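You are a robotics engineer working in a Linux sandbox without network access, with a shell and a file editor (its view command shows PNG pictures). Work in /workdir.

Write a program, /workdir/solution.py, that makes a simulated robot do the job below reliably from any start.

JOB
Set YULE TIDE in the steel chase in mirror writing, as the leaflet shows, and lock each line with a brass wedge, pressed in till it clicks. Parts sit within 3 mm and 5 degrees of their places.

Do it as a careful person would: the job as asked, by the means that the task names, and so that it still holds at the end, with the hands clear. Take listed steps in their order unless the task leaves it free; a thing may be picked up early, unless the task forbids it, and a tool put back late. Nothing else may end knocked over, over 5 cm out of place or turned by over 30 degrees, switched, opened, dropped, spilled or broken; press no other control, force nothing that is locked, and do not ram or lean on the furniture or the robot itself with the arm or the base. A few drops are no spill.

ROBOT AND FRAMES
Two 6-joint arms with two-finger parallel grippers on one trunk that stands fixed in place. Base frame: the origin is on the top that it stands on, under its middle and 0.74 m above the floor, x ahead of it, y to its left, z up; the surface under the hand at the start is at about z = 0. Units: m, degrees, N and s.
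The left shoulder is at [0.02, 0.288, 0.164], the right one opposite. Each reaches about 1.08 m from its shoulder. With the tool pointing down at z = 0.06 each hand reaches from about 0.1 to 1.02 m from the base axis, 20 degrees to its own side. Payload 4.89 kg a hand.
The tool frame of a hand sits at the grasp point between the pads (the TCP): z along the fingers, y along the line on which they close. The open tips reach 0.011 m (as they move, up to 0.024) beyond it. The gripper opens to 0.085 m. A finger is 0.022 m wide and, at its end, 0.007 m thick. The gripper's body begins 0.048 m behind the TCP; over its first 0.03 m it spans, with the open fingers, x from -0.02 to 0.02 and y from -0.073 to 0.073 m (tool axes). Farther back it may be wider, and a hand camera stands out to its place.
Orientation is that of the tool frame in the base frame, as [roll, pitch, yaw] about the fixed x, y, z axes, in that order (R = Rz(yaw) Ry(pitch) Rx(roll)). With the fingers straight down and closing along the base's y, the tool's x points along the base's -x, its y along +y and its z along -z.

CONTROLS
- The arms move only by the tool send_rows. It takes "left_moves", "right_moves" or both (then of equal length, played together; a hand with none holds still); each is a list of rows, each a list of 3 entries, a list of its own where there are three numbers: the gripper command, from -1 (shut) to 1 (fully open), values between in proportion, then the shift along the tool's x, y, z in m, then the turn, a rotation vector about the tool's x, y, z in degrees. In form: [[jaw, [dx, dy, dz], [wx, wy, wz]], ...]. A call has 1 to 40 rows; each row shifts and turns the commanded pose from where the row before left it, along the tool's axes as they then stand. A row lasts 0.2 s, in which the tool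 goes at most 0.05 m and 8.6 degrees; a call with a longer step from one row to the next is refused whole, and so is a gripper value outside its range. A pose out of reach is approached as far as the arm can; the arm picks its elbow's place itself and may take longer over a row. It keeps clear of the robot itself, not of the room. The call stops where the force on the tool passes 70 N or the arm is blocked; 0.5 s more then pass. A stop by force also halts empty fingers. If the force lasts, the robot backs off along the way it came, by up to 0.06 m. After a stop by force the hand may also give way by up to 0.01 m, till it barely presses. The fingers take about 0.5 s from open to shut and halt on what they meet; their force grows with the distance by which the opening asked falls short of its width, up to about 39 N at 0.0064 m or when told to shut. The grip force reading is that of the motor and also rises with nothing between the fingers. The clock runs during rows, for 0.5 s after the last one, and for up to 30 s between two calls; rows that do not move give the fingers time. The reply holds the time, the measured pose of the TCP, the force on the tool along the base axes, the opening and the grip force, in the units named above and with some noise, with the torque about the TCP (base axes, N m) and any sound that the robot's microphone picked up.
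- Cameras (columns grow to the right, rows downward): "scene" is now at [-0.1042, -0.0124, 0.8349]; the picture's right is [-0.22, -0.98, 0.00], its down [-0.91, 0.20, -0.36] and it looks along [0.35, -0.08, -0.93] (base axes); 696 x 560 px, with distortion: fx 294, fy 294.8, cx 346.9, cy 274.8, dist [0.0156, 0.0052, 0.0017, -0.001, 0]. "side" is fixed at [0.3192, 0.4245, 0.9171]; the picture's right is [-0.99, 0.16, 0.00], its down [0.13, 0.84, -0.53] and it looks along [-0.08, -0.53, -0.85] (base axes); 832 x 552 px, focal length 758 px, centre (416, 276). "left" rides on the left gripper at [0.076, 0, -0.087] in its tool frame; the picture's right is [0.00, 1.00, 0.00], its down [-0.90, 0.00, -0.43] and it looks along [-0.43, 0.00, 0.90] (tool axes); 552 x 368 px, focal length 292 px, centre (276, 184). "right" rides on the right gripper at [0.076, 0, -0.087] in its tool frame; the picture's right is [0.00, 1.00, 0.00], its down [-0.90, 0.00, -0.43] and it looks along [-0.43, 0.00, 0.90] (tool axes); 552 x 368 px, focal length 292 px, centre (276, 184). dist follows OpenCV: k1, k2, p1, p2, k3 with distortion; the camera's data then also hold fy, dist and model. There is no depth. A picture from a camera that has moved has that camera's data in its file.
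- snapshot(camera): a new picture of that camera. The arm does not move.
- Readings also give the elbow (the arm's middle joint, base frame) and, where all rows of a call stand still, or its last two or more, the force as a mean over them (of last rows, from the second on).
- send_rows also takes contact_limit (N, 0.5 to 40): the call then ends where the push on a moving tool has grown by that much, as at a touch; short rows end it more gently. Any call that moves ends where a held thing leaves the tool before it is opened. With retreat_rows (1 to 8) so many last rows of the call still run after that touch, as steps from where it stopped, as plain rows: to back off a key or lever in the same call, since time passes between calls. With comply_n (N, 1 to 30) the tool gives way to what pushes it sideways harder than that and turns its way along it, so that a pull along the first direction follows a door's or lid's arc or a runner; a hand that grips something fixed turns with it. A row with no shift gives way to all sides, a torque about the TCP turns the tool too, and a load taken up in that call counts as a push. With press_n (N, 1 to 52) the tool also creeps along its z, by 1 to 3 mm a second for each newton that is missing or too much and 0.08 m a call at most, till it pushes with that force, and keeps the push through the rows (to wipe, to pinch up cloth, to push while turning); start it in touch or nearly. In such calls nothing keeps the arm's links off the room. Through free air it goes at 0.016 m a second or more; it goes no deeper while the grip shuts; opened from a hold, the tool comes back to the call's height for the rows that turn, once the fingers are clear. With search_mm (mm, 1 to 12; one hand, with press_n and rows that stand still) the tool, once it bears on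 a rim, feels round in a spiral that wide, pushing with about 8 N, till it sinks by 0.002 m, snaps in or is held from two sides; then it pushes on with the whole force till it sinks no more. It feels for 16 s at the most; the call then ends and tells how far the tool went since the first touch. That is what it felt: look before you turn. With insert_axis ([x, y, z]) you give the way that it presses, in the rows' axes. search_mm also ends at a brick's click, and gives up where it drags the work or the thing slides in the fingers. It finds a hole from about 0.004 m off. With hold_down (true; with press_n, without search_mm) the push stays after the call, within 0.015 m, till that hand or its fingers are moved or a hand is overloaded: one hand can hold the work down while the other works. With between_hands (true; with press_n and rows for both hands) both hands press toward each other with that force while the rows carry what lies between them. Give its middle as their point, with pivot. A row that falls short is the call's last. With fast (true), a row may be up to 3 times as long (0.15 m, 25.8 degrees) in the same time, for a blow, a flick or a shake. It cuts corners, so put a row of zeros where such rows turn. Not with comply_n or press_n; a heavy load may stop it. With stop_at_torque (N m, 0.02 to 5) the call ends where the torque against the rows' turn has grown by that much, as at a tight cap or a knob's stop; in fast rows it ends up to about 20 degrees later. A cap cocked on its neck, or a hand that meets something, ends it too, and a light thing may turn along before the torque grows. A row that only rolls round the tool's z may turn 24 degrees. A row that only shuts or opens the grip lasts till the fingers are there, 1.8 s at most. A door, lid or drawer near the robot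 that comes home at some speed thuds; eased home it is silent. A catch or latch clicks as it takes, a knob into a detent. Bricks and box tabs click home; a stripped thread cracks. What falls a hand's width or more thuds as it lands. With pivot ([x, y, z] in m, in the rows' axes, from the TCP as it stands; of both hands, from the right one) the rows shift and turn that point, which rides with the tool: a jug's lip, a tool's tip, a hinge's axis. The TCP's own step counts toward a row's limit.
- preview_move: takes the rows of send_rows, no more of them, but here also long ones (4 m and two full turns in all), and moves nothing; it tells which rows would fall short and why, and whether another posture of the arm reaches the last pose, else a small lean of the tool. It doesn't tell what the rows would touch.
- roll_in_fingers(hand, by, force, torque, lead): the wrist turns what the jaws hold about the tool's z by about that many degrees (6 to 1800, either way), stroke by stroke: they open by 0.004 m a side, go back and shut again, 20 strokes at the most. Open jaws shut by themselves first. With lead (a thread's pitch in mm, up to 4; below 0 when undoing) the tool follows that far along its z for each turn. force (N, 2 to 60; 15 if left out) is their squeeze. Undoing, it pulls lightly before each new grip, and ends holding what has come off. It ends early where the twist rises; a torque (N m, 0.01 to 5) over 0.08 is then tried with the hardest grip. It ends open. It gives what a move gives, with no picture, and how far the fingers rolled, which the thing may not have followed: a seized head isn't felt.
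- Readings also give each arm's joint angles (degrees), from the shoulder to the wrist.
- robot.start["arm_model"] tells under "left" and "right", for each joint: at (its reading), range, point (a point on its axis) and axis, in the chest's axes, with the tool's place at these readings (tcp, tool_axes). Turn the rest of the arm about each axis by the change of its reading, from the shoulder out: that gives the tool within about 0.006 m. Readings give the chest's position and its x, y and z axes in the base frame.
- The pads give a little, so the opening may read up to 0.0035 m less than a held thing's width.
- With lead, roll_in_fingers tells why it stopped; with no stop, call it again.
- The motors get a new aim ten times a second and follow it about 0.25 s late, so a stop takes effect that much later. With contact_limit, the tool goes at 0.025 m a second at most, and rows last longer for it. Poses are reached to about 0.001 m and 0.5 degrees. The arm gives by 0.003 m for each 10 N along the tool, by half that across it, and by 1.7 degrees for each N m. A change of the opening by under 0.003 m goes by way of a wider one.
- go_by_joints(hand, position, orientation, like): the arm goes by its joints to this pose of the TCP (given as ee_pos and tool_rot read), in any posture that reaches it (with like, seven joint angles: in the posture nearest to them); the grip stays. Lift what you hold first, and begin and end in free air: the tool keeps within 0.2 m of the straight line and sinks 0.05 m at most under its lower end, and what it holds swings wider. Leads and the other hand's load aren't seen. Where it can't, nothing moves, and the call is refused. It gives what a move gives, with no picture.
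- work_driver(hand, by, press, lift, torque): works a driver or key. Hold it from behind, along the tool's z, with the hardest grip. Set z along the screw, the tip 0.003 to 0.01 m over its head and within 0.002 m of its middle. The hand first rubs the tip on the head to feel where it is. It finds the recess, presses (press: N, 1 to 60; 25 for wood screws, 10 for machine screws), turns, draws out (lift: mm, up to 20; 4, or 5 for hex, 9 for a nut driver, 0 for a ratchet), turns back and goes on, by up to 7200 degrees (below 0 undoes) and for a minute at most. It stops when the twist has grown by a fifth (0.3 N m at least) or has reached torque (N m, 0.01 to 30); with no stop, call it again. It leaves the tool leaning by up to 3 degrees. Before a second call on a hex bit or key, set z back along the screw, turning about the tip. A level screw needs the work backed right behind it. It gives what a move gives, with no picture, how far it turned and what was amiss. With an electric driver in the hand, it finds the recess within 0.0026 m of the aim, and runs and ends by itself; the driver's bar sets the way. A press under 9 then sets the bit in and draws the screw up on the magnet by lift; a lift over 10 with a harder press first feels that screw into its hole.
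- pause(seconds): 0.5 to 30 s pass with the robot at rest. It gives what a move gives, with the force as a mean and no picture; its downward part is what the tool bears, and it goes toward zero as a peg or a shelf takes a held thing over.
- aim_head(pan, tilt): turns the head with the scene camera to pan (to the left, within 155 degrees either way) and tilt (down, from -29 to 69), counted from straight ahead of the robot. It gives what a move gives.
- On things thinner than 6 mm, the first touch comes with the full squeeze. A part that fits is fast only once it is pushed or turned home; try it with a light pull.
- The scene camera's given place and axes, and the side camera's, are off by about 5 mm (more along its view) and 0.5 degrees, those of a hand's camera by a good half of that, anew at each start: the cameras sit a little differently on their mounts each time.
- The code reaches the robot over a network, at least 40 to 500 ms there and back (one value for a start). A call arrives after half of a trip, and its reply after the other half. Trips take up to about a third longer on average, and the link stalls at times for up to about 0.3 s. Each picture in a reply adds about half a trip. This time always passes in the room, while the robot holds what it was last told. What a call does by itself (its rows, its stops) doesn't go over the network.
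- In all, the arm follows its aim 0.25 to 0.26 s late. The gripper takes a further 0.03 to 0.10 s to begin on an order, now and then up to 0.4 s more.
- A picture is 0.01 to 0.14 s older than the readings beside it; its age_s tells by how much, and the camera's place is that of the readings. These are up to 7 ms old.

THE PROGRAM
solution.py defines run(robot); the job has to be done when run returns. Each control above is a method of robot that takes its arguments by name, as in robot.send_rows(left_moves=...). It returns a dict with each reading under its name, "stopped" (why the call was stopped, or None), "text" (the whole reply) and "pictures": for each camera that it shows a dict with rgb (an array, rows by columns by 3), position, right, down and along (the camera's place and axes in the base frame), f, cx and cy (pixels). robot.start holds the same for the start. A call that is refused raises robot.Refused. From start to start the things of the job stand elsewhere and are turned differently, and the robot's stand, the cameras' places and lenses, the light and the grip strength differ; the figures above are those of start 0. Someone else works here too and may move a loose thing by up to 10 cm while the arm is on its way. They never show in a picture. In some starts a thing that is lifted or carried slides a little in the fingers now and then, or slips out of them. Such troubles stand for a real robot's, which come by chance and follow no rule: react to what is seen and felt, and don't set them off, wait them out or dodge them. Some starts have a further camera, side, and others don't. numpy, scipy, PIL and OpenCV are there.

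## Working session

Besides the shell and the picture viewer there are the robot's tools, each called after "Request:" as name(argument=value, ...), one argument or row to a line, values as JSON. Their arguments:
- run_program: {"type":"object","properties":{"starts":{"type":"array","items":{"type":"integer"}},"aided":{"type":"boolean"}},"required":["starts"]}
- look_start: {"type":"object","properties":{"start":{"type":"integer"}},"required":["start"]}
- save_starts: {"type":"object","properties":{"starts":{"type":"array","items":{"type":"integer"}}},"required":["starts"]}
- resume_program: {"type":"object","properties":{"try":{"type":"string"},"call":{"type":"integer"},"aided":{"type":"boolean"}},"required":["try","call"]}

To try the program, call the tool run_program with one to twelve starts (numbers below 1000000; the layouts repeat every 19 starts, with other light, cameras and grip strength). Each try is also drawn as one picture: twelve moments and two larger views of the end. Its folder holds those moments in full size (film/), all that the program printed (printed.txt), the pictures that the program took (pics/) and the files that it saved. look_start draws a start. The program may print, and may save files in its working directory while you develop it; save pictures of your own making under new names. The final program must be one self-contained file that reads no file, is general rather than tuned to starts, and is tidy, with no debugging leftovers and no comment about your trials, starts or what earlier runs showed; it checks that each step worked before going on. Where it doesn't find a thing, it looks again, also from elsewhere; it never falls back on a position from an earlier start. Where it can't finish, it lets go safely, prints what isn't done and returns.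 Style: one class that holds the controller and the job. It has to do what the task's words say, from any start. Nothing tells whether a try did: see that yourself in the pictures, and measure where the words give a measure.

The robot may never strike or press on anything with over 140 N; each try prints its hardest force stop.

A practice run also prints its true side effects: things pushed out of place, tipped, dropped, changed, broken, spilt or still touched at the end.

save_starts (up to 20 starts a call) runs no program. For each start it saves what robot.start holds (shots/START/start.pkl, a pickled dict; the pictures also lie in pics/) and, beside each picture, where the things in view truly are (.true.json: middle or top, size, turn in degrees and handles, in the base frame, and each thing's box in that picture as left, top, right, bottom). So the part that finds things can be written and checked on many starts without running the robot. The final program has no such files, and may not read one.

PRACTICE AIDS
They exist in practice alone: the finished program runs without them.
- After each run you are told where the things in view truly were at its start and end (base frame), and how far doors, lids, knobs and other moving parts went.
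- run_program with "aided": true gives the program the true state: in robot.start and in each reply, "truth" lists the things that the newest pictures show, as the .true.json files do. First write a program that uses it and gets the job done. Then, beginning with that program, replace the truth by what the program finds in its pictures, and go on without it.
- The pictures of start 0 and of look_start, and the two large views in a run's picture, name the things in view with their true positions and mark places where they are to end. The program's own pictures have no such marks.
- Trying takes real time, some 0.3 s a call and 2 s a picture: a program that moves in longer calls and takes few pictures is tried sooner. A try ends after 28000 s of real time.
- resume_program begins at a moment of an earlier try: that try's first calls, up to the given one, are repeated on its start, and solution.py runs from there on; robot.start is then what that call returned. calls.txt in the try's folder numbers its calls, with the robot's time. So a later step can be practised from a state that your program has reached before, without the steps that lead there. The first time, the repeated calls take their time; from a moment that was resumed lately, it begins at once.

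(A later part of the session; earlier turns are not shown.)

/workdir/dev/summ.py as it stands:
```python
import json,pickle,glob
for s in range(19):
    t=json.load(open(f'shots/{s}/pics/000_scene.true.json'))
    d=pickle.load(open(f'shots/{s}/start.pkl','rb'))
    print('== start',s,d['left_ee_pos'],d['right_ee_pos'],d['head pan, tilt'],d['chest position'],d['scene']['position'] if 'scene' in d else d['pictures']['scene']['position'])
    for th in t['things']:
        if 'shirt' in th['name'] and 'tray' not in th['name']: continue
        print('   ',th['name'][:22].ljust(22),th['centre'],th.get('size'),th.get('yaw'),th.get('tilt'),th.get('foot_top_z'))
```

View /workdir/tmp/side0.png

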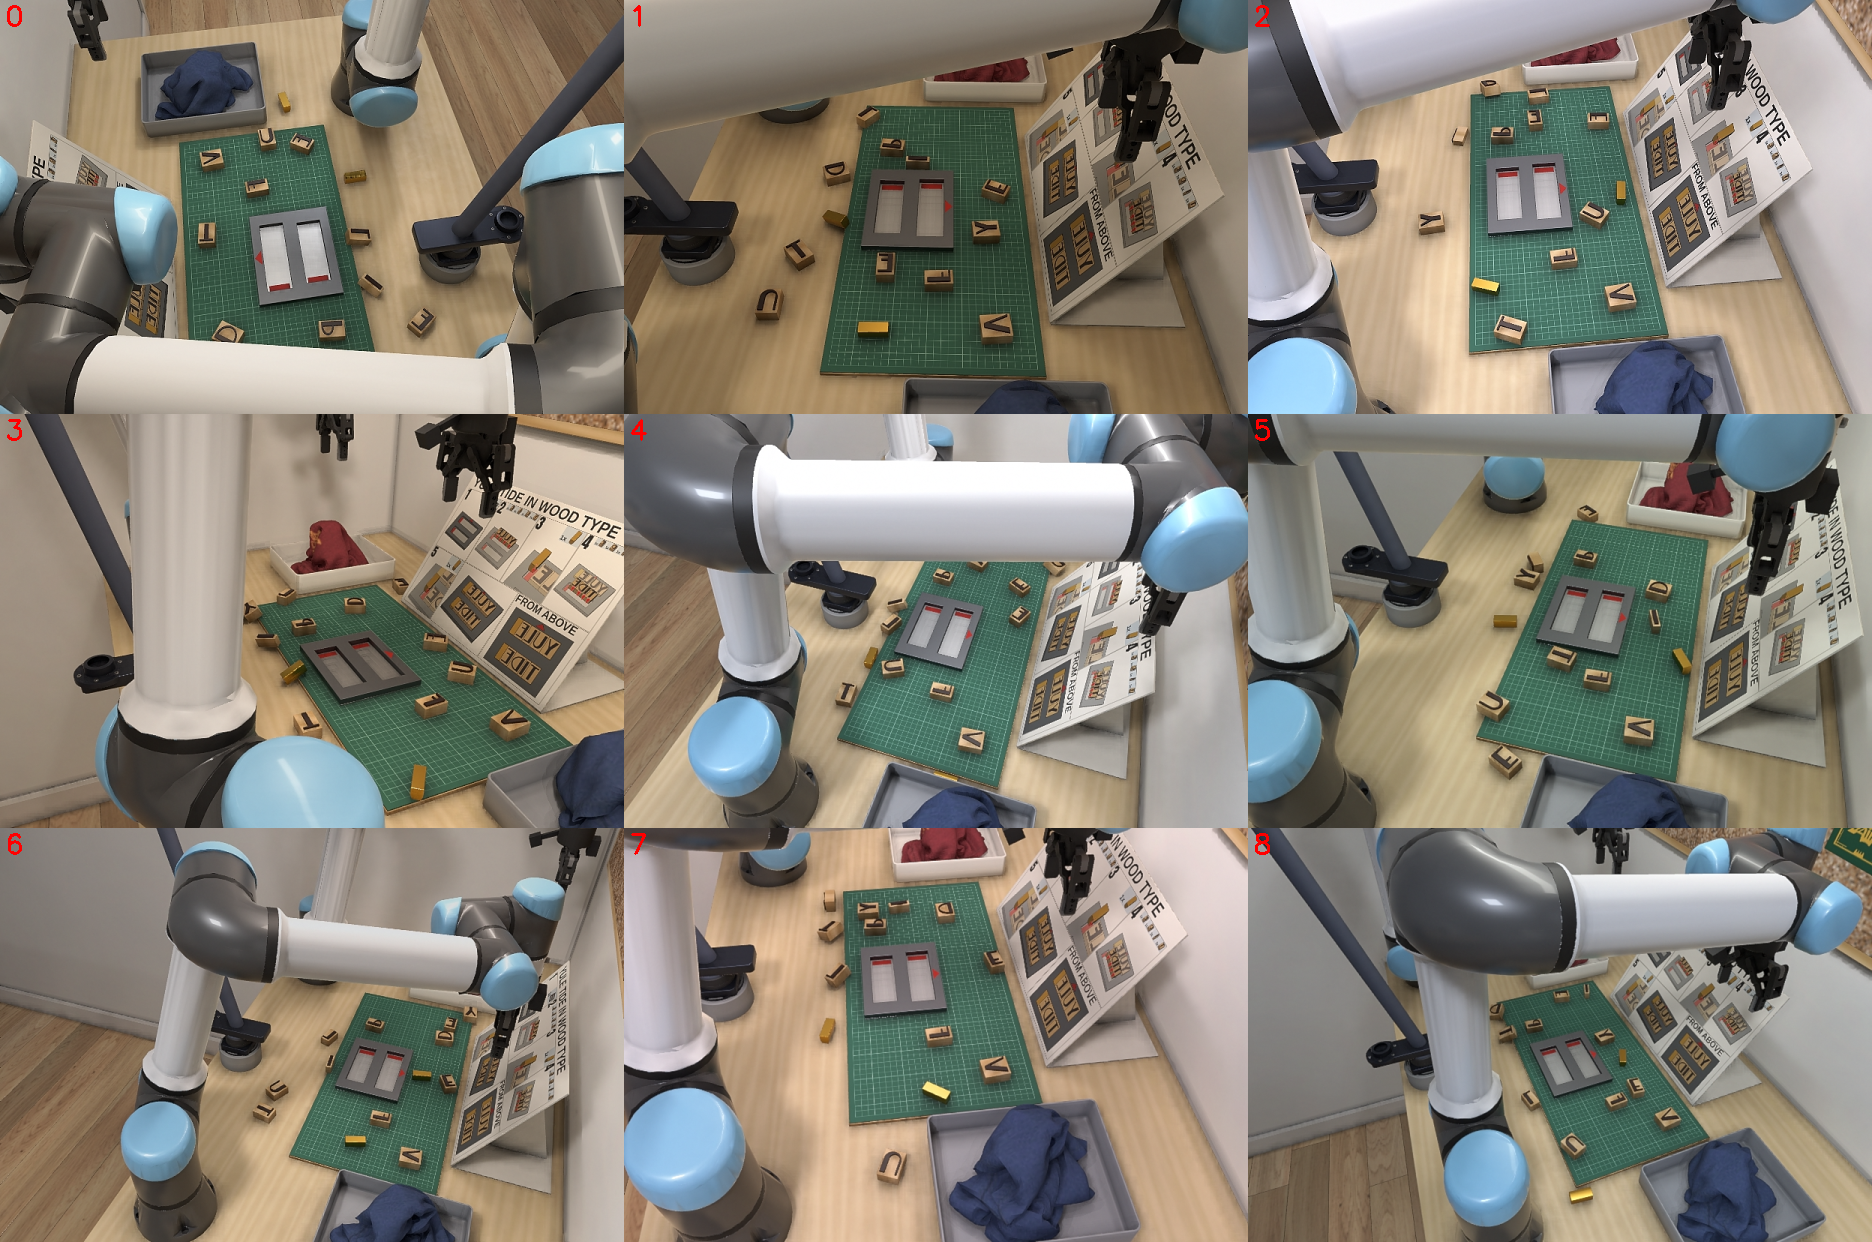

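```bash
cd /workdir; sed -i "s/d\['head pan, tilt'\]/d.get('head pan, tilt')/" dev/summ.py; python3 dev/summ.py | tail -n +16 | sed 's/letter //; s/ block//; s/  */ /g' | cut -c1-150
```

```text
== start 1 [0.5137, 0.4569, 0.3468] [0.5576, -0.0632, 0.3273] None [0.0001, -0.0001, 0.164] [ 0.0553 -0.0661 1.0292]
 y [0.443, 0.052, 0.021] [0.032, 0.042, 0.023] 94.0 0 [0.009, 0.032]
 u [0.127, -0.086, 0.012] [0.031, 0.042, 0.023] -178.0 0 [0.0, 0.023]
 l [0.225, 0.346, 0.021] [0.024, 0.042, 0.023] 142.0 0 [0.009, 0.032]
 e [0.29, -0.022, 0.021] [0.027, 0.042, 0.023] 1.0 0 [0.009, 0.032]
 t [0.152, 0.007, 0.012] [0.03, 0.042, 0.023] 41.0 0 [0.0, 0.023]
 i [0.328, 0.215, 0.021] [0.014, 0.042, 0.023] -91.0 0 [0.009, 0.032]
 d [0.184, 0.192, 0.012] [0.034, 0.042, 0.023] 112.0 0 [0.0, 0.023]
 e [0.464, 0.145, 0.021] [0.027, 0.042, 0.023] -115.0 0 [0.009, 0.032]
 brass wedge [0.282, -0.131, 0.019] [0.016, 0.042, 0.019] 91.0 0 [0.009, 0.028]
 brass wedge [0.2, 0.078, 0.015] [0.016, 0.042, 0.019] -120.0 16 [-0.001, 0.03]
 type leaflet [0.625, 0.105, 0.133] [0.42, 0.193, 0.265] -90.0 0 [0.0, 0.265]
 v [0.45, -0.125, 0.021] [0.035, 0.042, 0.023] -85.0 0 [0.009, 0.032]
 white shirt tray [0.455, 0.525, 0.025] [0.2, 0.25, 0.05] -90.0 0 [0.0, 0.05]
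 f [0.37, -0.045, 0.021] [0.026, 0.042, 0.023] -87.0 0 [0.009, 0.032]
== start 2 [0.5446, 0.3431, 0.3449] [0.549, -0.1152, 0.3481] None [0.0001, -0.0001, 0.1639] [-0.0367 -0.0225 1.0694]
 y [0.15, -0.042, 0.012] [0.032, 0.042, 0.023] 95.0 0 [0.0, 0.023]
 u [0.432, -0.06, 0.021] [0.031, 0.042, 0.023] 52.0 0 [0.009, 0.032]
 l [0.358, 0.266, 0.021] [0.024, 0.042, 0.023] 96.0 0 [0.009, 0.032]
 e [0.472, 0.179, 0.021] [0.027, 0.042, 0.023] 84.0 0 [0.009, 0.032]
 t [0.279, -0.264, 0.021] [0.03, 0.042, 0.023] 66.0 0 [0.009, 0.032]
 i [0.195, 0.176, 0.007] [0.014, 0.042, 0.023] 21.0 90 [0.0, 0.014]
 d [0.258, 0.305, 0.02] [0.034, 0.042, 0.023] -166.0 22 [-0.001, 0.04]
 e [0.346, 0.193, 0.021] [0.027, 0.042, 0.023] 2.0 0 [0.009, 0.032]
 brass wedge [0.486, -0.013, 0.019] [0.016, 0.042, 0.019] 171.0 0 [0.009, 0.028]
 brass wedge [0.243, -0.187, 0.019] [0.016, 0.042, 0.019] -110.0 0 [0.009, 0.028]
 type leaflet [0.625, 0.005, 0.133] [0.42, 0.193, 0.265] -90.0 0 [0.0, 0.265]
 white shirt tray [0.455, 0.425, 0.025] [0.2, 0.25, 0.05] -90.0 0 [0.0, 0.05]
 v [0.45, -0.225, 0.021] [0.035, 0.042, 0.023] -85.0 0 [0.009, 0.032]
 f [0.37, -0.145, 0.021] [0.026, 0.042, 0.023] -87.0 0 [0.009, 0.032]
 type project board [0.365, 0.005, 0.005] [0.59, 0.3, 0.009] -90.0 0 [0.0, 0.009]
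== start 3 [0.4545, 0.4207, 0.2875] [0.4737, -0.0318, 0.2916] None [-0.0002, -0.0002, 0.164] [0.1164 0.1311 1.0419]
 y [0.206, 0.263, 0.018] [0.032, 0.042, 0.023] 178.0 28 [-0.001, 0.036]
 u [0.467, -0.088, 0.021] [0.031, 0.042, 0.023] 47.0 0 [0.009, 0.032]
 l [0.294, 0.293, 0.021] [0.024, 0.042, 0.023] -52.0 0 [0.009, 0.032]
 e [0.482, 0.012, 0.021] [0.027, 0.042, 0.023] 52.0 0 [0.009, 0.032]
 t [0.183, -0.11, 0.012] [0.03, 0.042, 0.023] 179.0 0 [0.0, 0.023]
 i [0.202, 0.138, 0.017] [0.014, 0.042, 0.023] -132.0 19 [-0.001, 0.034]
 d [0.411, 0.201, 0.021] [0.034, 0.042, 0.023] -112.0 0 [0.009, 0.032]
 e [0.559, 0.265, 0.012] [0.027, 0.042, 0.023] -10.0 0 [0.0, 0.023]
 brass wedge [0.21, 0.02, 0.017] [0.016, 0.042, 0.019] 94.0 25 [-0.001, 0.035]
 brass wedge [0.269, -0.271, 0.019] [0.016, 0.042, 0.019] -37.0 0 [0.009, 0.028]
 type leaflet [0.625, 0.005, 0.133] [0.42, 0.193, 0.265] -90.0 0 [0.0, 0.265]
 white shirt tray [0.455, 0.425, 0.025] [0.2, 0.25, 0.05] -90.0 0 [0.0, 0.05]
 type project board [0.365, 0.005, 0.005] [0.59, 0.3, 0.009] -90.0 0 [0.0, 0.009]
 f [0.37, -0.145, 0.021] [0.026, 0.042, 0.023] -87.0 0 [0.009, 0.032]
 steel type chase [0.32, 0.005, 0.016] [0.176, 0.144, 0.013] -90.0 0 [0.009, 0.022]
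== start 4 [0.5068, 0.3185, 0.2809] [0.5497, -0.1123, 0.3333] None [0.0, 0.0001, 0.1641] [-0.0969 0.0848 1.0316]
 y [0.244, 0.228, 0.021] [0.032, 0.042, 0.023] -108.0 0 [0.009, 0.032]
 u [0.161, -0.123, 0.021] [0.031, 0.042, 0.023] -63.0 0 [0.009, 0.032]
 l [0.116, -0.017, 0.021] [0.024, 0.042, 0.023] -22.0 0 [0.009, 0.032]
 e [0.374, 0.089, 0.021] [0.027, 0.042, 0.023] -25.0 0 [0.009, 0.032]
 t [0.094, -0.201, 0.012] [0.03, 0.042, 0.023] 5.0 0 [0.0, 0.023]
 i [0.107, 0.041, 0.018] [0.014, 0.042, 0.023] 104.0 21 [0.0, 0.037]
 d [0.422, 0.28, 0.019] [0.034, 0.042, 0.023] 65.0 19 [0.0, 0.038]
 e [0.356, 0.177, 0.021] [0.027, 0.042, 0.023] -120.0 0 [0.009, 0.032]
 brass wedge [0.106, -0.105, 0.01] [0.016, 0.042, 0.019] 3.0 0 [0.0, 0.019]
 brass wedge [0.325, -0.304, 0.008] [0.016, 0.042, 0.019] -90.0 90 [0.0, 0.016]
 type leaflet [0.525, 0.005, 0.133] [0.42, 0.193, 0.265] -90.0 0 [0.0, 0.265]
 white shirt tray [0.355, 0.425, 0.025] [0.2, 0.25, 0.05] -90.0 0 [0.0, 0.05]
 v [0.35, -0.225, 0.021] [0.035, 0.042, 0.023] -85.0 0 [0.009, 0.032]
 f [0.27, -0.145, 0.021] [0.026, 0.042, 0.023] -87.0 0 [0.009, 0.032]
 p [0.18, 0.155, 0.021] [0.028, 0.042, 0.023] -96.0 0 [0.009, 0.032]
== start 5 [0.5681, 0.4683, 0.3388] [0.5504, -0.1086, 0.3101] None [-0.0001, -0.0, 0.164] [ 0.0692 -0.0129 1.13 ]
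 y [0.182, 0.126, 0.012] [0.032, 0.042, 0.023] 82.0 0 [0.0, 0.023]
 u [0.225, -0.187, 0.021] [0.031, 0.042, 0.023] 73.0 0 [0.009, 0.032]
 l [0.183, 0.177, 0.012] [0.024, 0.042, 0.023] -61.0 90 [0.0, 0.024]
 e [0.273, -0.271, 0.012] [0.027, 0.042, 0.023] -116.0 0 [0.0, 0.023]
 t [0.303, -0.066, 0.021] [0.03, 0.042, 0.023] -99.0 0 [0.009, 0.032]
 i [0.439, 0.063, 0.021] [0.014, 0.042, 0.023] 17.0 0 [0.009, 0.032]
 d [0.435, 0.146, 0.021] [0.034, 0.042, 0.023] -98.0 0 [0.009, 0.032]
 e [0.246, 0.374, 0.012] [0.027, 0.042, 0.023] 54.0 0 [0.0, 0.023]
 brass wedge [0.496, -0.019, 0.019] [0.016, 0.042, 0.019] -149.0 0 [0.009, 0.028]
 brass wedge [0.179, 0.004, 0.01] [0.016, 0.042, 0.019] 104.0 0 [0.0, 0.019]
 type leaflet [0.625, 0.055, 0.133] [0.42, 0.193, 0.265] -90.0 0 [0.0, 0.265]
 v [0.45, -0.175, 0.021] [0.035, 0.042, 0.023] -85.0 0 [0.009, 0.032]
 f [0.37, -0.095, 0.021] [0.026, 0.042, 0.023] -87.0 0 [0.009, 0.032]
 white shirt tray [0.455, 0.475, 0.025] [0.2, 0.25, 0.05] -90.0 0 [0.0, 0.05]
== start 6 [0.638, 0.4724, 0.3395] [0.5598, -0.0386, 0.26] None [0.0, 0.0001, 0.164] [ 0.0355 -0.0021 1.1235]
 y [0.503, 0.332, 0.021] [0.032, 0.042, 0.023] -175.0 0 [0.009, 0.032]
 u [0.126, -0.081, 0.012] [0.031, 0.042, 0.023] -29.0 0 [0.0, 0.023]
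 l [0.182, 0.132, 0.012] [0.024, 0.042, 0.023] -20.0 0 [0.0, 0.023]
 e [0.488, 0.058, 0.021] [0.027, 0.042, 0.023] -153.0 0 [0.009, 0.032]
 t [0.126, -0.153, 0.012] [0.03, 0.042, 0.023] -101.0 0 [0.0, 0.023]
 i [0.216, 0.032, 0.021] [0.014, 0.042, 0.023] -175.0 0 [0.009, 0.032]
 d [0.455, 0.213, 0.021] [0.034, 0.042, 0.023] -82.0 0 [0.009, 0.032]
 e [0.462, 0.269, 0.021] [0.027, 0.042, 0.023] -2.0 0 [0.009, 0.032]
 brass wedge [0.427, 0.064, 0.019] [0.016, 0.042, 0.019] 102.0 0 [0.009, 0.028]
 brass wedge [0.335, -0.171, 0.019] [0.016, 0.042, 0.019] -73.0 0 [0.009, 0.028]
 type leaflet [0.625, 0.055, 0.133] [0.42, 0.193, 0.265] -90.0 0 [0.0, 0.265]
 v [0.45, -0.175, 0.021] [0.035, 0.042, 0.023] -85.0 0 [0.009, 0.032]
 f [0.37, -0.095, 0.021] [0.026, 0.042, 0.023] -87.0 0 [0.009, 0.032]
 type project board [0.365, 0.055, 0.005] [0.59, 0.3, 0.009] -90.0 0 [0.0, 0.009]
 steel type chase [0.32, 0.055, 0.016] [0.176, 0.144, 0.013] -90.0 0 [0.009, 0.022]
== start 7 [0.5373, 0.4341, 0.2595] [0.5552, -0.0801, 0.2517] None [-0.0003, 0.0001, 0.1639] [0.0592 0.0051 1.1249]
 y [0.268, 0.208, 0.021] [0.032, 0.042, 0.023] 87.0 0 [0.009, 0.032]
 u [0.275, -0.369, 0.012] [0.031, 0.042, 0.023] 157.0 0 [0.0, 0.023]
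 l [0.203, 0.029, 0.018] [0.024, 0.042, 0.023] -48.0 17 [0.0, 0.036]
 e [0.496, 0.025, 0.021] [0.027, 0.042, 0.023] -170.0 0 [0.009, 0.032]
 t [0.189, 0.162, 0.015] [0.03, 0.042, 0.023] 138.0 19 [0.0, 0.031]
 i [0.332, 0.214, 0.021] [0.014, 0.042, 0.023] 95.0 0 [0.009, 0.032]
 d [0.424, 0.184, 0.021] [0.034, 0.042, 0.023] 2.0 0 [0.009, 0.032]
 e [0.188, 0.262, 0.014] [0.027, 0.042, 0.023] -143.0 90 [0.0, 0.027]
 brass wedge [0.352, -0.258, 0.019] [0.016, 0.042, 0.019] 55.0 0 [0.009, 0.028]
 brass wedge [0.184, -0.1, 0.01] [0.016, 0.042, 0.019] 164.0 0 [0.0, 0.019]
 type leaflet [0.633, -0.007, 0.133] [0.42, 0.193, 0.265] -90.0 0 [0.0, 0.265]
 white shirt tray [0.455, 0.425, 0.025] [0.2, 0.25, 0.05] -90.0 0 [0.0, 0.05]
 v [0.45, -0.225, 0.021] [0.035, 0.042, 0.023] -85.0 0 [0.009, 0.032]
 f [0.37, -0.145, 0.021] [0.026, 0.042, 0.023] -87.0 0 [0.009, 0.032]
 type project board [0.365, 0.005, 0.005] [0.59, 0.3, 0.009] -90.0 0 [0.0, 0.009]
== start 8 [0.5293, 0.187, 0.3549] [0.5781, -0.2763, 0.2885] None [-0.0, 0.0001, 0.1639] [0.0813 0.1362 1.0144]
 y [0.434, -0.05, 0.021] [0.032, 0.042, 0.023] -83.0 0 [0.009, 0.032]
 u [0.24, -0.314, 0.021] [0.031, 0.042, 0.023] -159.0 0 [0.009, 0.032]
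 l [0.197, -0.167, 0.012] [0.024, 0.042, 0.023] -166.0 0 [0.0, 0.023]
 e [0.428, -0.225, 0.021] [0.027, 0.042, 0.023] 173.0 0 [0.009, 0.032]
 t [0.207, 0.053, 0.018] [0.03, 0.042, 0.023] -98.0 20 [0.0, 0.037]
 i [0.468, 0.143, 0.021] [0.014, 0.042, 0.023] 159.0 0 [0.009, 0.032]
 d [0.203, 0.151, 0.018] [0.034, 0.042, 0.023] -30.0 16 [0.0, 0.036]
 e [0.392, 0.146, 0.021] [0.027, 0.042, 0.023] 79.0 0 [0.009, 0.032]
 brass wedge [0.444, -0.13, 0.019] [0.016, 0.042, 0.019] -26.0 0 [0.009, 0.028]
 brass wedge [0.217, -0.409, 0.008] [0.016, 0.042, 0.019] 83.0 90 [0.0, 0.016]
 type leaflet [0.625, -0.095, 0.133] [0.42, 0.193, 0.265] -90.0 0 [0.0, 0.265]
 v [0.45, -0.325, 0.021] [0.035, 0.042, 0.023] -85.0 0 [0.009, 0.032]
 f [0.37, -0.245, 0.021] [0.026, 0.042, 0.023] -87.0 0 [0.009, 0.032]
 white shirt tray [0.455, 0.325, 0.025] [0.2, 0.25, 0.05] -90.0 0 [0.0, 0.05]
== start 9 [0.5509, 0.1069, 0.3129] [0.4701, -0.3063, 0.3549] None [-0.0001, -0.0, 0.1642] [-0.0834 0.0819 0.9541]
 y [0.434, -0.028, 0.021] [0.032, 0.042, 0.023] 16.0 0 [0.009, 0.032]
 u [0.41, -0.14, 0.021] [0.031, 0.042, 0.023] -134.0 0 [0.009, 0.032]
 l [0.153, -0.017, 0.018] [0.024, 0.042, 0.023] -111.0 16 [0.0, 0.035]
 e [0.415, -0.195, 0.021] [0.027, 0.042, 0.023] -95.0 0 [0.009, 0.032]
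 t [0.142, -0.174, 0.012] [0.03, 0.042, 0.023] -21.0 0 [0.0, 0.023]
 i [0.151, 0.213, 0.012] [0.014, 0.042, 0.023] 13.0 0 [0.0, 0.023]
 d [0.432, 0.12, 0.021] [0.034, 0.042, 0.023] 85.0 0 [0.009, 0.032]
 e [0.167, 0.122, 0.021] [0.027, 0.042, 0.023] -167.0 0 [0.009, 0.032]
 brass wedge [0.159, -0.268, 0.017] [0.016, 0.042, 0.019] -60.0 24 [-0.001, 0.034]
 brass wedge [0.309, -0.352, 0.008] [0.016, 0.042, 0.019] 90.0 90 [0.0, 0.016]
 type leaflet [0.578, -0.033, 0.133] [0.42, 0.193, 0.265] -90.0 0 [0.0, 0.265]
 v [0.4, -0.275, 0.021] [0.035, 0.042, 0.023] -85.0 0 [0.009, 0.032]
 f [0.32, -0.195, 0.021] [0.026, 0.042, 0.023] -87.0 0 [0.009, 0.032]
 grey shirt tray [0.405, -0.466, 0.025] [0.2, 0.25, 0.05] -90.0 0 [0.0, 0.05]
== start 10 [0.5063, 0.4019, 0.3009] [0.5516, -0.1044, 0.2843] None [0.0001, 0.0001, 0.1641] [-0.0406 0.0026 1.0457]
 y [0.202, 0.142, 0.017] [0.032, 0.042, 0.023] -34.0 16 [0.0, 0.035]
 u [0.237, -0.254, 0.021] [0.031, 0.042, 0.023] 111.0 0 [0.009, 0.032]
 l [0.453, 0.15, 0.021] [0.024, 0.042, 0.023] 19.0 0 [0.009, 0.032]
 e [0.314, -0.2, 0.021] [0.027, 0.042, 0.023] 163.0 0 [0.009, 0.032]
 t [0.184, -0.019, 0.012] [0.03, 0.042, 0.023] 50.0 0 [0.0, 0.023]
 i [0.445, 0.254, 0.021] [0.014, 0.042, 0.023] 156.0 0 [0.009, 0.032]
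 d [0.334, 0.256, 0.021] [0.034, 0.042, 0.023] 177.0 0 [0.009, 0.032]
 e [0.365, 0.193, 0.021] [0.027, 0.042, 0.023] 92.0 0 [0.009, 0.032]
 brass wedge [0.488, -0.015, 0.019] [0.016, 0.042, 0.019] -160.0 0 [0.009, 0.028]
 brass wedge [0.16, -0.304, 0.01] [0.016, 0.042, 0.019] 89.0 0 [0.0, 0.019]
 type leaflet [0.625, 0.005, 0.133] [0.42, 0.193, 0.265] -90.0 0 [0.0, 0.265]
 white shirt tray [0.455, 0.425, 0.025] [0.2, 0.25, 0.05] -90.0 0 [0.0, 0.05]
 v [0.45, -0.225, 0.021] [0.035, 0.042, 0.023] -85.0 0 [0.009, 0.032]
 f [0.37, -0.145, 0.021] [0.026, 0.042, 0.023] -87.0 0 [0.009, 0.032]
 type project board [0.365, 0.005, 0.005] [0.59, 0.3, 0.009] -90.0 0 [0.0, 0.009]
== start 11 [0.5088, 0.2366, 0.347] [0.5911, -0.192, 0.3354] None [-0.0001, -0.0001, 0.164] [0.1015 0.0044 0.9999]
 y [0.394, 0.053, 0.021] [0.032, 0.042, 0.023] 22.0 0 [0.009, 0.032]
 u [0.197, -0.36, 0.017] [0.031, 0.042, 0.023] -141.0 12 [0.0, 0.033]
 l [0.373, 0.2, 0.021] [0.024, 0.042, 0.023] 162.0 0 [0.009, 0.032]
 e [0.135, -0.136, 0.012] [0.027, 0.042, 0.023] -114.0 0 [0.0, 0.023]
 t [0.421, -0.041, 0.021] [0.03, 0.042, 0.023] 148.0 0 [0.009, 0.032]
 i [0.453, 0.23, 0.021] [0.014, 0.042, 0.023] 34.0 0 [0.009, 0.032]
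 d [0.32, 0.078, 0.021] [0.034, 0.042, 0.023] -108.0 0 [0.009, 0.032]
 e [0.238, 0.246, 0.021] [0.027, 0.042, 0.023] 120.0 0 [0.009, 0.032]
 brass wedge [0.249, -0.206, 0.019] [0.016, 0.042, 0.019] 21.0 0 [0.009, 0.028]
 brass wedge [0.129, -0.263, 0.01] [0.016, 0.042, 0.019] -137.0 0 [0.0, 0.019]
 type leaflet [0.575, -0.045, 0.133] [0.42, 0.193, 0.265] -90.0 0 [0.0, 0.265]
 white shirt tray [0.405, 0.375, 0.025] [0.2, 0.25, 0.05] -90.0 0 [0.0, 0.05]
 v [0.4, -0.275, 0.021] [0.035, 0.042, 0.023] -85.0 0 [0.009, 0.032]
 f [0.32, -0.195, 0.021] [0.026, 0.042, 0.023] -87.0 0 [0.009, 0.032]
== start 12 [0.5285, 0.4536, 0.3455] [0.5587, -0.0513, 0.2836] None [0.0, -0.0, 0.164] [0.0022 0.0736 1.1279]
 y [0.437, 0.086, 0.021] [0.032, 0.042, 0.023] 77.0 0 [0.009, 0.032]
 u [0.306, -0.268, 0.021] [0.031, 0.042, 0.023] 118.0 0 [0.009, 0.032]
 l [0.178, 0.276, 0.021] [0.024, 0.042, 0.023] -37.0 0 [0.009, 0.032]
 e [0.372, -0.281, 0.021] [0.027, 0.042, 0.023] -92.0 0 [0.009, 0.032]
 t [0.112, -0.085, 0.012] [0.03, 0.042, 0.023] -69.0 0 [0.0, 0.023]
 i [0.14, 0.049, 0.012] [0.014, 0.042, 0.023] -43.0 0 [0.0, 0.023]
 d [0.451, 0.282, 0.021] [0.034, 0.042, 0.023] -139.0 0 [0.009, 0.032]
 e [0.375, 0.279, 0.021] [0.027, 0.042, 0.023] -168.0 0 [0.009, 0.032]
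 brass wedge [0.33, 0.129, 0.019] [0.016, 0.042, 0.019] 116.0 0 [0.009, 0.028]
 brass wedge [0.432, -0.076, 0.019] [0.016, 0.042, 0.019] -94.0 0 [0.009, 0.028]
 type leaflet [0.575, 0.005, 0.133] [0.42, 0.193, 0.265] -90.0 0 [0.0, 0.265]
 v [0.4, -0.225, 0.021] [0.035, 0.042, 0.023] -85.0 0 [0.009, 0.032]
 white shirt tray [0.405, 0.425, 0.025] [0.2, 0.25, 0.05] -90.0 0 [0.0, 0.05]
 f [0.32, -0.145, 0.021] [0.026, 0.042, 0.023] -87.0 0 [0.009, 0.032]
 type project board [0.315, 0.005, 0.005] [0.59, 0.3, 0.009] -90.0 0 [0.0, 0.009]
== start 13 [0.5485, 0.1186, 0.3136] [0.638, -0.4655, 0.3292] None [-0.0001, -0.0, 0.1641] [ 0.0069 -0.0826 1.118 ]
 y [0.276, 0.236, 0.012] [0.032, 0.042, 0.023] 98.0 0 [0.0, 0.023]
 u [0.463, -0.274, 0.021] [0.031, 0.042, 0.023] 88.0 0 [0.009, 0.032]
 l [0.429, -0.105, 0.021] [0.024, 0.042, 0.023] 32.0 0 [0.009, 0.032]
 e [0.445, -0.185, 0.021] [0.027, 0.042, 0.023] 45.0 0 [0.009, 0.032]
 t [0.207, -0.226, 0.018] [0.03, 0.042, 0.023] 171.0 29 [-0.001, 0.037]
 i [0.483, 0.108, 0.021] [0.014, 0.042, 0.023] 74.0 0 [0.009, 0.032]
 d [0.179, -0.007, 0.012] [0.034, 0.042, 0.023] -15.0 0 [0.0, 0.023]
 e [0.456, -0.01, 0.021] [0.027, 0.042, 0.023] 173.0 0 [0.009, 0.032]
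 brass wedge [0.195, -0.161, 0.008] [0.016, 0.042, 0.019] -173.0 90 [0.0, 0.016]
 brass wedge [0.282, -0.222, 0.019] [0.016, 0.042, 0.019] -85.0 0 [0.009, 0.028]
 type leaflet [0.625, -0.095, 0.133] [0.42, 0.193, 0.265] -90.0 0 [0.0, 0.265]
 grey shirt tray [0.455, -0.515, 0.025] [0.2, 0.25, 0.05] -90.0 0 [0.0, 0.05]
 white shirt tray [0.455, 0.325, 0.025] [0.2, 0.25, 0.05] -90.0 0 [0.0, 0.05]
 v [0.45, -0.325, 0.021] [0.035, 0.042, 0.023] -85.0 0 [0.009, 0.032]
== start 14 [0.5209, 0.3033, 0.3279] [0.6197, -0.0816, 0.2646] None [-0.0, -0.0001, 0.1639] [0.2523 0.1155 1.0136]
 y [0.349, 0.172, 0.021] [0.032, 0.042, 0.023] 20.0 0 [0.009, 0.032]
 u [0.152, -0.204, 0.012] [0.031, 0.042, 0.023] -132.0 0 [0.0, 0.023]
 l [0.41, 0.145, 0.021] [0.024, 0.042, 0.023] -126.0 0 [0.009, 0.032]
 e [0.467, -0.088, 0.021] [0.027, 0.042, 0.023] 108.0 0 [0.009, 0.032]
 t [0.479, 0.094, 0.021] [0.03, 0.042, 0.023] 110.0 0 [0.009, 0.032]
 i [0.343, 0.291, 0.021] [0.014, 0.042, 0.023] 171.0 0 [0.009, 0.032]
 d [0.274, 0.267, 0.021] [0.034, 0.042, 0.023] 179.0 0 [0.009, 0.032]
 e [0.22, 0.148, 0.021] [0.027, 0.042, 0.023] 99.0 0 [0.009, 0.032]
 brass wedge [0.247, -0.233, 0.019] [0.016, 0.042, 0.019] -53.0 0 [0.009, 0.028]
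 brass wedge [0.223, -0.14, 0.019] [0.016, 0.042, 0.019] -19.0 0 [0.009, 0.028]
 type leaflet [0.625, 0.005, 0.133] [0.42, 0.193, 0.265] -90.0 0 [0.0, 0.265]
 v [0.45, -0.225, 0.021] [0.035, 0.042, 0.023] -85.0 0 [0.009, 0.032]
 white shirt tray [0.455, 0.425, 0.025] [0.2, 0.25, 0.05] -90.0 0 [0.0, 0.05]
 f [0.37, -0.145, 0.021] [0.026, 0.042, 0.023] -87.0 0 [0.009, 0.032]
 type project board [0.365, 0.005, 0.005] [0.59, 0.3, 0.009] -90.0 0 [0.0, 0.009]
== start 15 [0.6819, 0.3595, 0.2869] [0.5251, -0.1972, 0.3008] None [-0.0001, -0.0001, 0.1639] [ 0.0497 -0.1759 1.0713]
 y [0.24, 0.277, 0.021] [0.032, 0.042, 0.023] -171.0 0 [0.009, 0.032]
 u [0.437, -0.06, 0.021] [0.031, 0.042, 0.023] -92.0 0 [0.009, 0.032]
 l [0.489, 0.281, 0.021] [0.024, 0.042, 0.023] 71.0 0 [0.009, 0.032]
 e [0.355, -0.212, 0.021] [0.027, 0.042, 0.023] 135.0 0 [0.009, 0.032]
 t [0.276, -0.231, 0.021] [0.03, 0.042, 0.023] 2.0 0 [0.009, 0.032]
 i [0.369, 0.228, 0.021] [0.014, 0.042, 0.023] -62.0 0 [0.009, 0.032]
 d [0.202, 0.002, 0.017] [0.034, 0.042, 0.023] 179.0 21 [0.0, 0.033]
 e [0.24, 0.219, 0.021] [0.027, 0.042, 0.023] 73.0 0 [0.009, 0.032]
 brass wedge [0.247, -0.288, 0.019] [0.016, 0.042, 0.019] 91.0 0 [0.009, 0.028]
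 brass wedge [0.431, 0.004, 0.019] [0.016, 0.042, 0.019] 144.0 0 [0.009, 0.028]
 v [0.45, -0.225, 0.021] [0.035, 0.042, 0.023] -85.0 0 [0.009, 0.032]
 type leaflet [0.625, 0.005, 0.133] [0.42, 0.193, 0.265] -90.0 0 [0.0, 0.265]
 f [0.37, -0.145, 0.021] [0.026, 0.042, 0.023] -87.0 0 [0.009, 0.032]
 white shirt tray [0.455, 0.425, 0.025] [0.2, 0.25, 0.05] -90.0 0 [0.0, 0.05]
== start 16 [0.3433, 0.4439, 0.2907] [0.4662, 0.0894, 0.3338] None [0.0, -0.0001, 0.1641] [ 0.0364 -0.0498 1.0446]
 y [0.335, 0.251, 0.021] [0.032, 0.042, 0.023] -114.0 0 [0.009, 0.032]
 u [0.289, -0.274, 0.021] [0.031, 0.042, 0.023] -95.0 0 [0.009, 0.032]
 l [0.166, 0.258, 0.021] [0.024, 0.042, 0.023] -174.0 0 [0.009, 0.032]
 e [0.277, -0.206, 0.021] [0.027, 0.042, 0.023] 95.0 0 [0.009, 0.032]
 t [0.088, 0.017, 0.012] [0.03, 0.042, 0.023] -29.0 0 [0.0, 0.023]
 i [0.414, 0.057, 0.021] [0.014, 0.042, 0.023] 73.0 0 [0.009, 0.032]
 d [0.232, 0.317, 0.017] [0.034, 0.042, 0.023] 49.0 13 [0.0, 0.035]
 e [0.136, 0.117, 0.012] [0.027, 0.042, 0.023] -9.0 0 [0.0, 0.023]
 brass wedge [0.142, -0.076, 0.01] [0.016, 0.042, 0.019] 17.0 0 [0.0, 0.019]
 brass wedge [0.146, -0.136, 0.008] [0.016, 0.042, 0.019] 3.0 90 [0.0, 0.016]
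 white shirt tray [0.405, 0.425, 0.025] [0.2, 0.25, 0.05] -90.0 0 [0.0, 0.05]
 type leaflet [0.58, -0.019, 0.133] [0.42, 0.193, 0.265] -90.0 0 [0.0, 0.265]
 type project board [0.315, 0.005, 0.005] [0.59, 0.3, 0.009] -90.0 0 [0.0, 0.009]
 steel type chase [0.27, 0.005, 0.016] [0.176, 0.144, 0.013] -90.0 0 [0.009, 0.022]
 p [0.23, 0.155, 0.021] [0.028, 0.042, 0.023] -96.0 0 [0.009, 0.032]
== start 17 [0.5066, 0.241, 0.2897] [0.5912, -0.1789, 0.2565] None [0.0001, 0.0002, 0.164] [0.133 0.0197 1.4128]
 y [0.115, 0.159, 0.012] [0.032, 0.042, 0.023] -25.0 0 [0.0, 0.023]
 u [0.198, -0.304, 0.021] [0.031, 0.042, 0.023] 68.0 0 [0.009, 0.032]
 l [0.078, 0.071, 0.012] [0.024, 0.042, 0.023] -137.0 0 [0.0, 0.023]
 e [0.335, -0.328, 0.021] [0.027, 0.042, 0.023] 141.0 0 [0.009, 0.032]
 t [0.431, 0.04, 0.021] [0.03, 0.042, 0.023] 62.0 0 [0.009, 0.032]
 i [0.287, 0.215, 0.021] [0.014, 0.042, 0.023] 57.0 0 [0.009, 0.032]
 d [0.385, -0.033, 0.021] [0.034, 0.042, 0.023] 158.0 0 [0.009, 0.032]
 e [0.387, 0.17, 0.021] [0.027, 0.042, 0.023] 131.0 0 [0.009, 0.032]
 brass wedge [0.448, -0.134, 0.019] [0.016, 0.042, 0.019] 163.0 0 [0.009, 0.028]
 brass wedge [0.237, -0.192, 0.019] [0.016, 0.042, 0.019] 13.0 0 [0.009, 0.028]
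 type leaflet [0.575, -0.045, 0.133] [0.42, 0.193, 0.265] -90.0 0 [0.0, 0.265]
 v [0.4, -0.275, 0.021] [0.035, 0.042, 0.023] -85.0 0 [0.009, 0.032]
 white shirt tray [0.405, 0.375, 0.025] [0.2, 0.25, 0.05] -90.0 0 [0.0, 0.05]
 f [0.32, -0.195, 0.021] [0.026, 0.042, 0.023] -87.0 0 [0.009, 0.032]
 type project board [0.315, -0.045, 0.005] [0.59, 0.3, 0.009] -90.0 0 [0.0, 0.009]
== start 18 [0.4746, -0.0108, 0.2979] [0.5155, -0.6075, 0.2763] None [0.0, -0.0001, 0.164] [ 0.4681 -0.4781 1.0707]
 y [0.434, -0.072, 0.021] [0.032, 0.042, 0.023] 117.0 0 [0.009, 0.032]
 u [0.094, -0.284, 0.012] [0.031, 0.042, 0.023] 12.0 0 [0.0, 0.023]
 l [0.135, 0.121, 0.012] [0.024, 0.042, 0.023] -118.0 90 [0.0, 0.024]
 e [0.403, -0.181, 0.021] [0.027, 0.042, 0.023] 176.0 0 [0.009, 0.032]
 t [0.211, -0.398, 0.018] [0.03, 0.042, 0.023] -66.0 22 [-0.001, 0.037]
 i [0.255, 0.121, 0.021] [0.014, 0.042, 0.023] -59.0 0 [0.009, 0.032]
 d [0.309, 0.033, 0.021] [0.034, 0.042, 0.023] 176.0 0 [0.009, 0.032]
 e [0.414, 0.175, 0.021] [0.027, 0.042, 0.023] -141.0 0 [0.009, 0.032]
 brass wedge [0.21, -0.296, 0.019] [0.016, 0.042, 0.019] 27.0 0 [0.009, 0.028]
 brass wedge [0.131, -0.105, 0.01] [0.016, 0.042, 0.019] -89.0 0 [0.0, 0.019]
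 type leaflet [0.575, -0.095, 0.133] [0.42, 0.193, 0.265] -90.0 0 [0.0, 0.265]
 grey shirt tray [0.405, -0.515, 0.025] [0.2, 0.25, 0.05] -90.0 0 [0.0, 0.05]
 type project board [0.315, -0.095, 0.005] [0.59, 0.3, 0.009] -90.0 0 [0.0, 0.009]
 steel type chase [0.27, -0.095, 0.016] [0.176, 0.144, 0.013] -90.0 0 [0.009, 0.022]
 p [0.23, 0.055, 0.021] [0.028, 0.042, 0.023] -96.0 0 [0.009, 0.032]
```

View /workdir/tmp/side1.png

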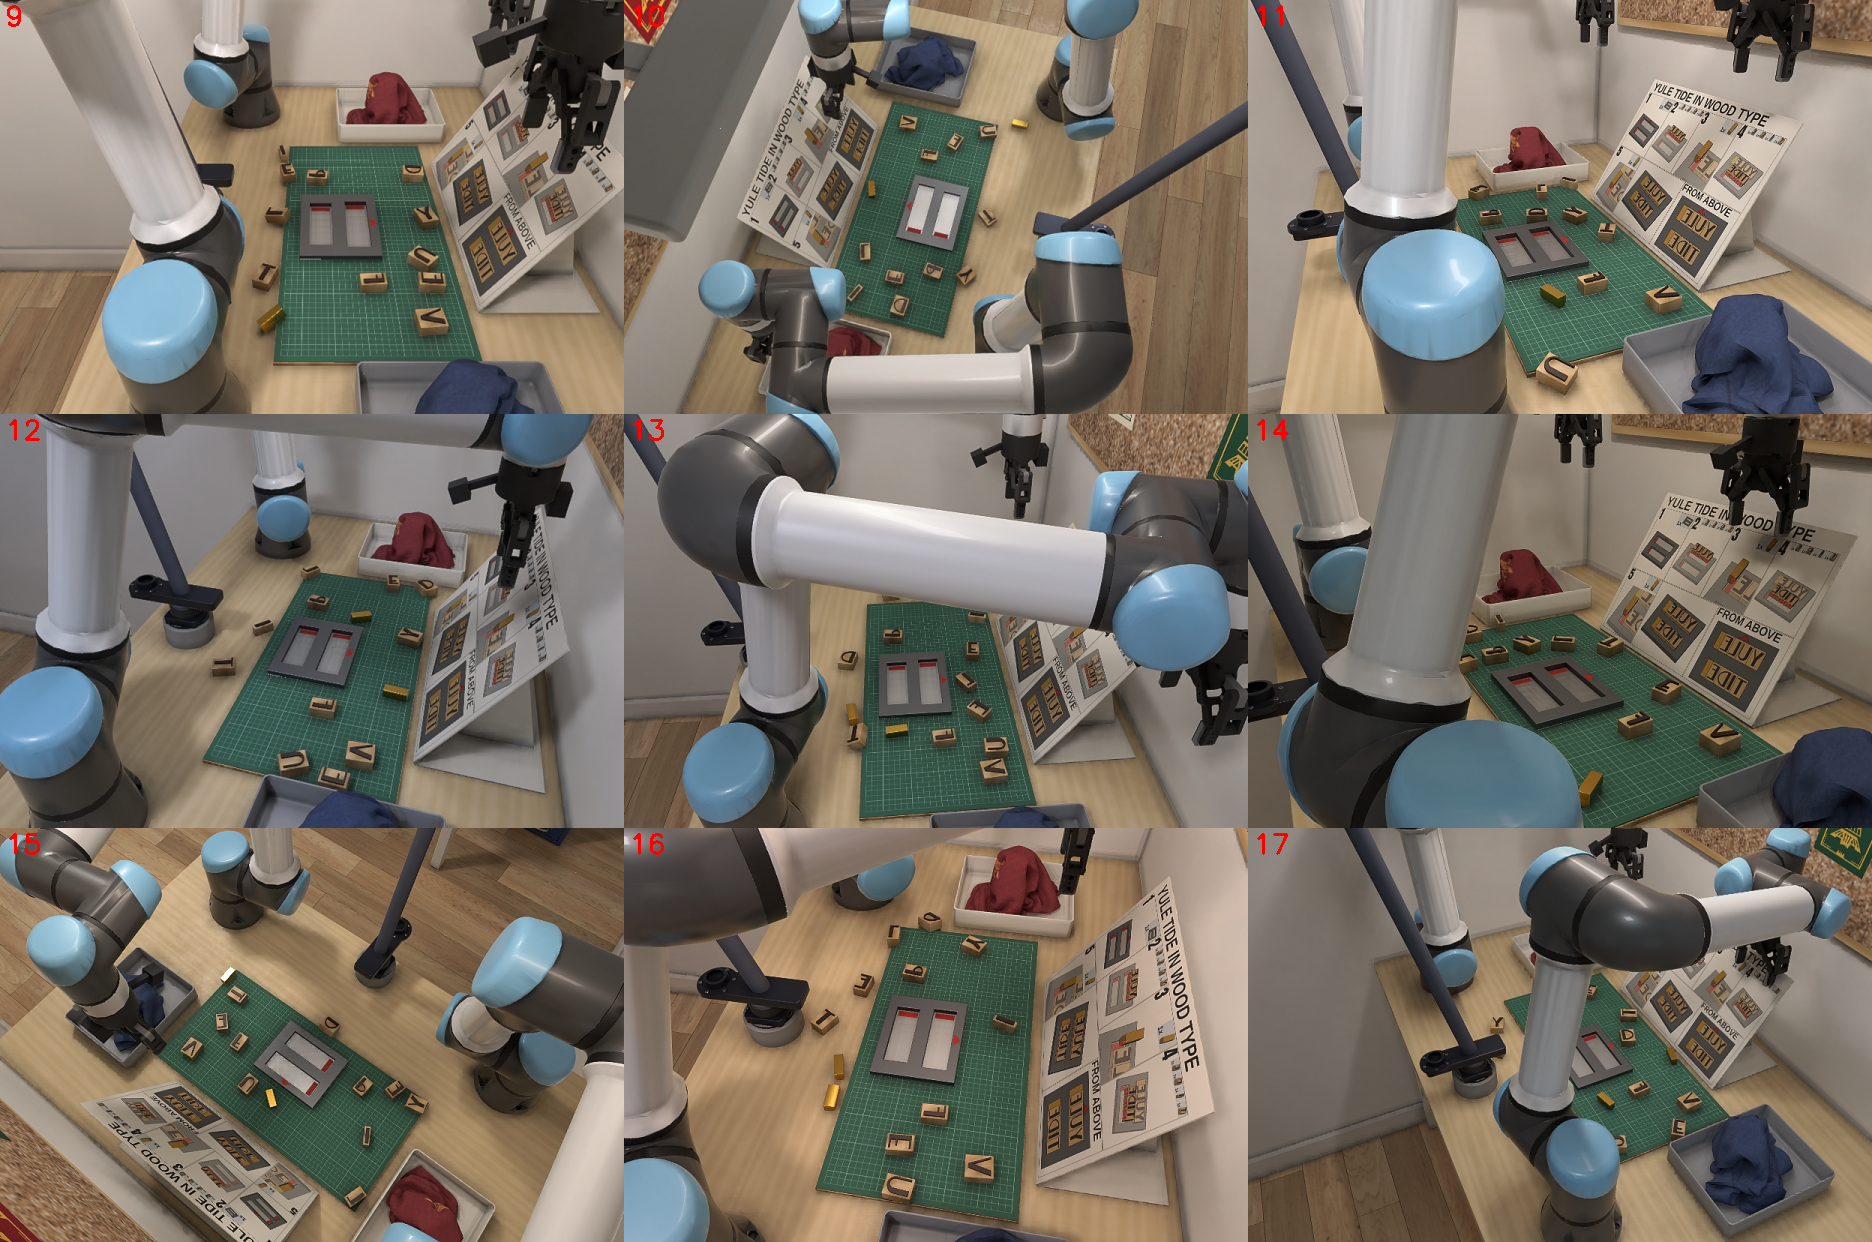

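```bash
cd /workdir; cat > solution.py <<'E'
import numpy as np, time, os, pickle
from scipy.spatial.transform import Rotation as Rot

def down(yaw, pitch=0):
    return (Rot.from_euler('z', yaw, degrees=True)*Rot.from_euler('y', -pitch, degrees=True)).as_matrix() @ np.diag([-1., 1, -1])

class C:
    def __init__(s, robot):
        s.r = robot; s.last = robot.start; s.jaw = {'left': 1, 'right': 1}
    def pose(s, h):
        return np.array(s.last[h+'_ee_pos']), Rot.from_euler('xyz', s.last[h+'_tool_rot'], degrees=True).as_matrix()
    def rows(s, h, path):
        p, R = s.pose(h); rows = []
        for q, Q in path:
            q = np.array(q, float)
            w = Rot.from_matrix(R.T @ Q).as_rotvec()
            n = int(max(1, np.ceil(np.linalg.norm(q-p)/0.045), np.ceil(np.degrees(np.linalg.norm(w))/8)))
            d = (q-p)/n
            for i in range(n):
                rows.append([s.jaw[h], (R.T@d).tolist(), np.degrees(w/n).tolist()])
                R = R @ Rot.from_rotvec(w/n).as_matrix()
            p = q
        return rows
    def go(s, h, *path, **kw):
        rows = s.rows(h, path)
        for i in range(0, len(rows), 40):
            s.last = s.r.send_rows(**{h+'_moves': rows[i:i+40]}, **kw)
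        p, R = s.pose(h)
        print(h, 'err', np.round((p-path[-1][0])*1000, 1), round(np.degrees(Rot.from_matrix(R.T@path[-1][1]).magnitude()), 2), s.last['stopped'], s.last['clock'], s.last[h+'_joint angles'], list(s.last['pictures']))
    def snap(s, h):
        r = s.r.snapshot(camera=h)
        return r

def run(robot):
    c = C(robot)
    print(os.getcwd(), os.listdir('.'))
    print(robot.start.keys())
    c.go('left', ([0.40, 0.13, 0.30], down(0)))
    print(c.last['text'])
    r = c.snap('left'); print(r['text'], r.keys())
    for y in (0.13, 0.0, -0.12):
        c.go('left', ([0.44, y, 0.26], down(0, 25)))
        c.snap('left')
    for y in (-0.12, 0.0, 0.13):
        c.go('left', ([0.44, y, 0.15], down(0, 25)))
        c.snap('left')
    c.go('left', ([0.27, -0.045, 0.2], down(0)))
    c.snap('left')
    c.go('left', ([0.27, -0.045, 0.08], down(0)))
    c.snap('left')
    c.go('left', ([0.27, 0.0, 0.06], down(0)))
    c.snap('left')
    c.go('left', ([0.27, 0.0, 0.06], down(90)))
    c.snap('left')
    c.go('left', ([0.27, 0.0, 0.06], down(0)), ([0.27, 0.0, 0.06], down(-90)))
    c.snap('left')
E
```

```text
(no output)
```

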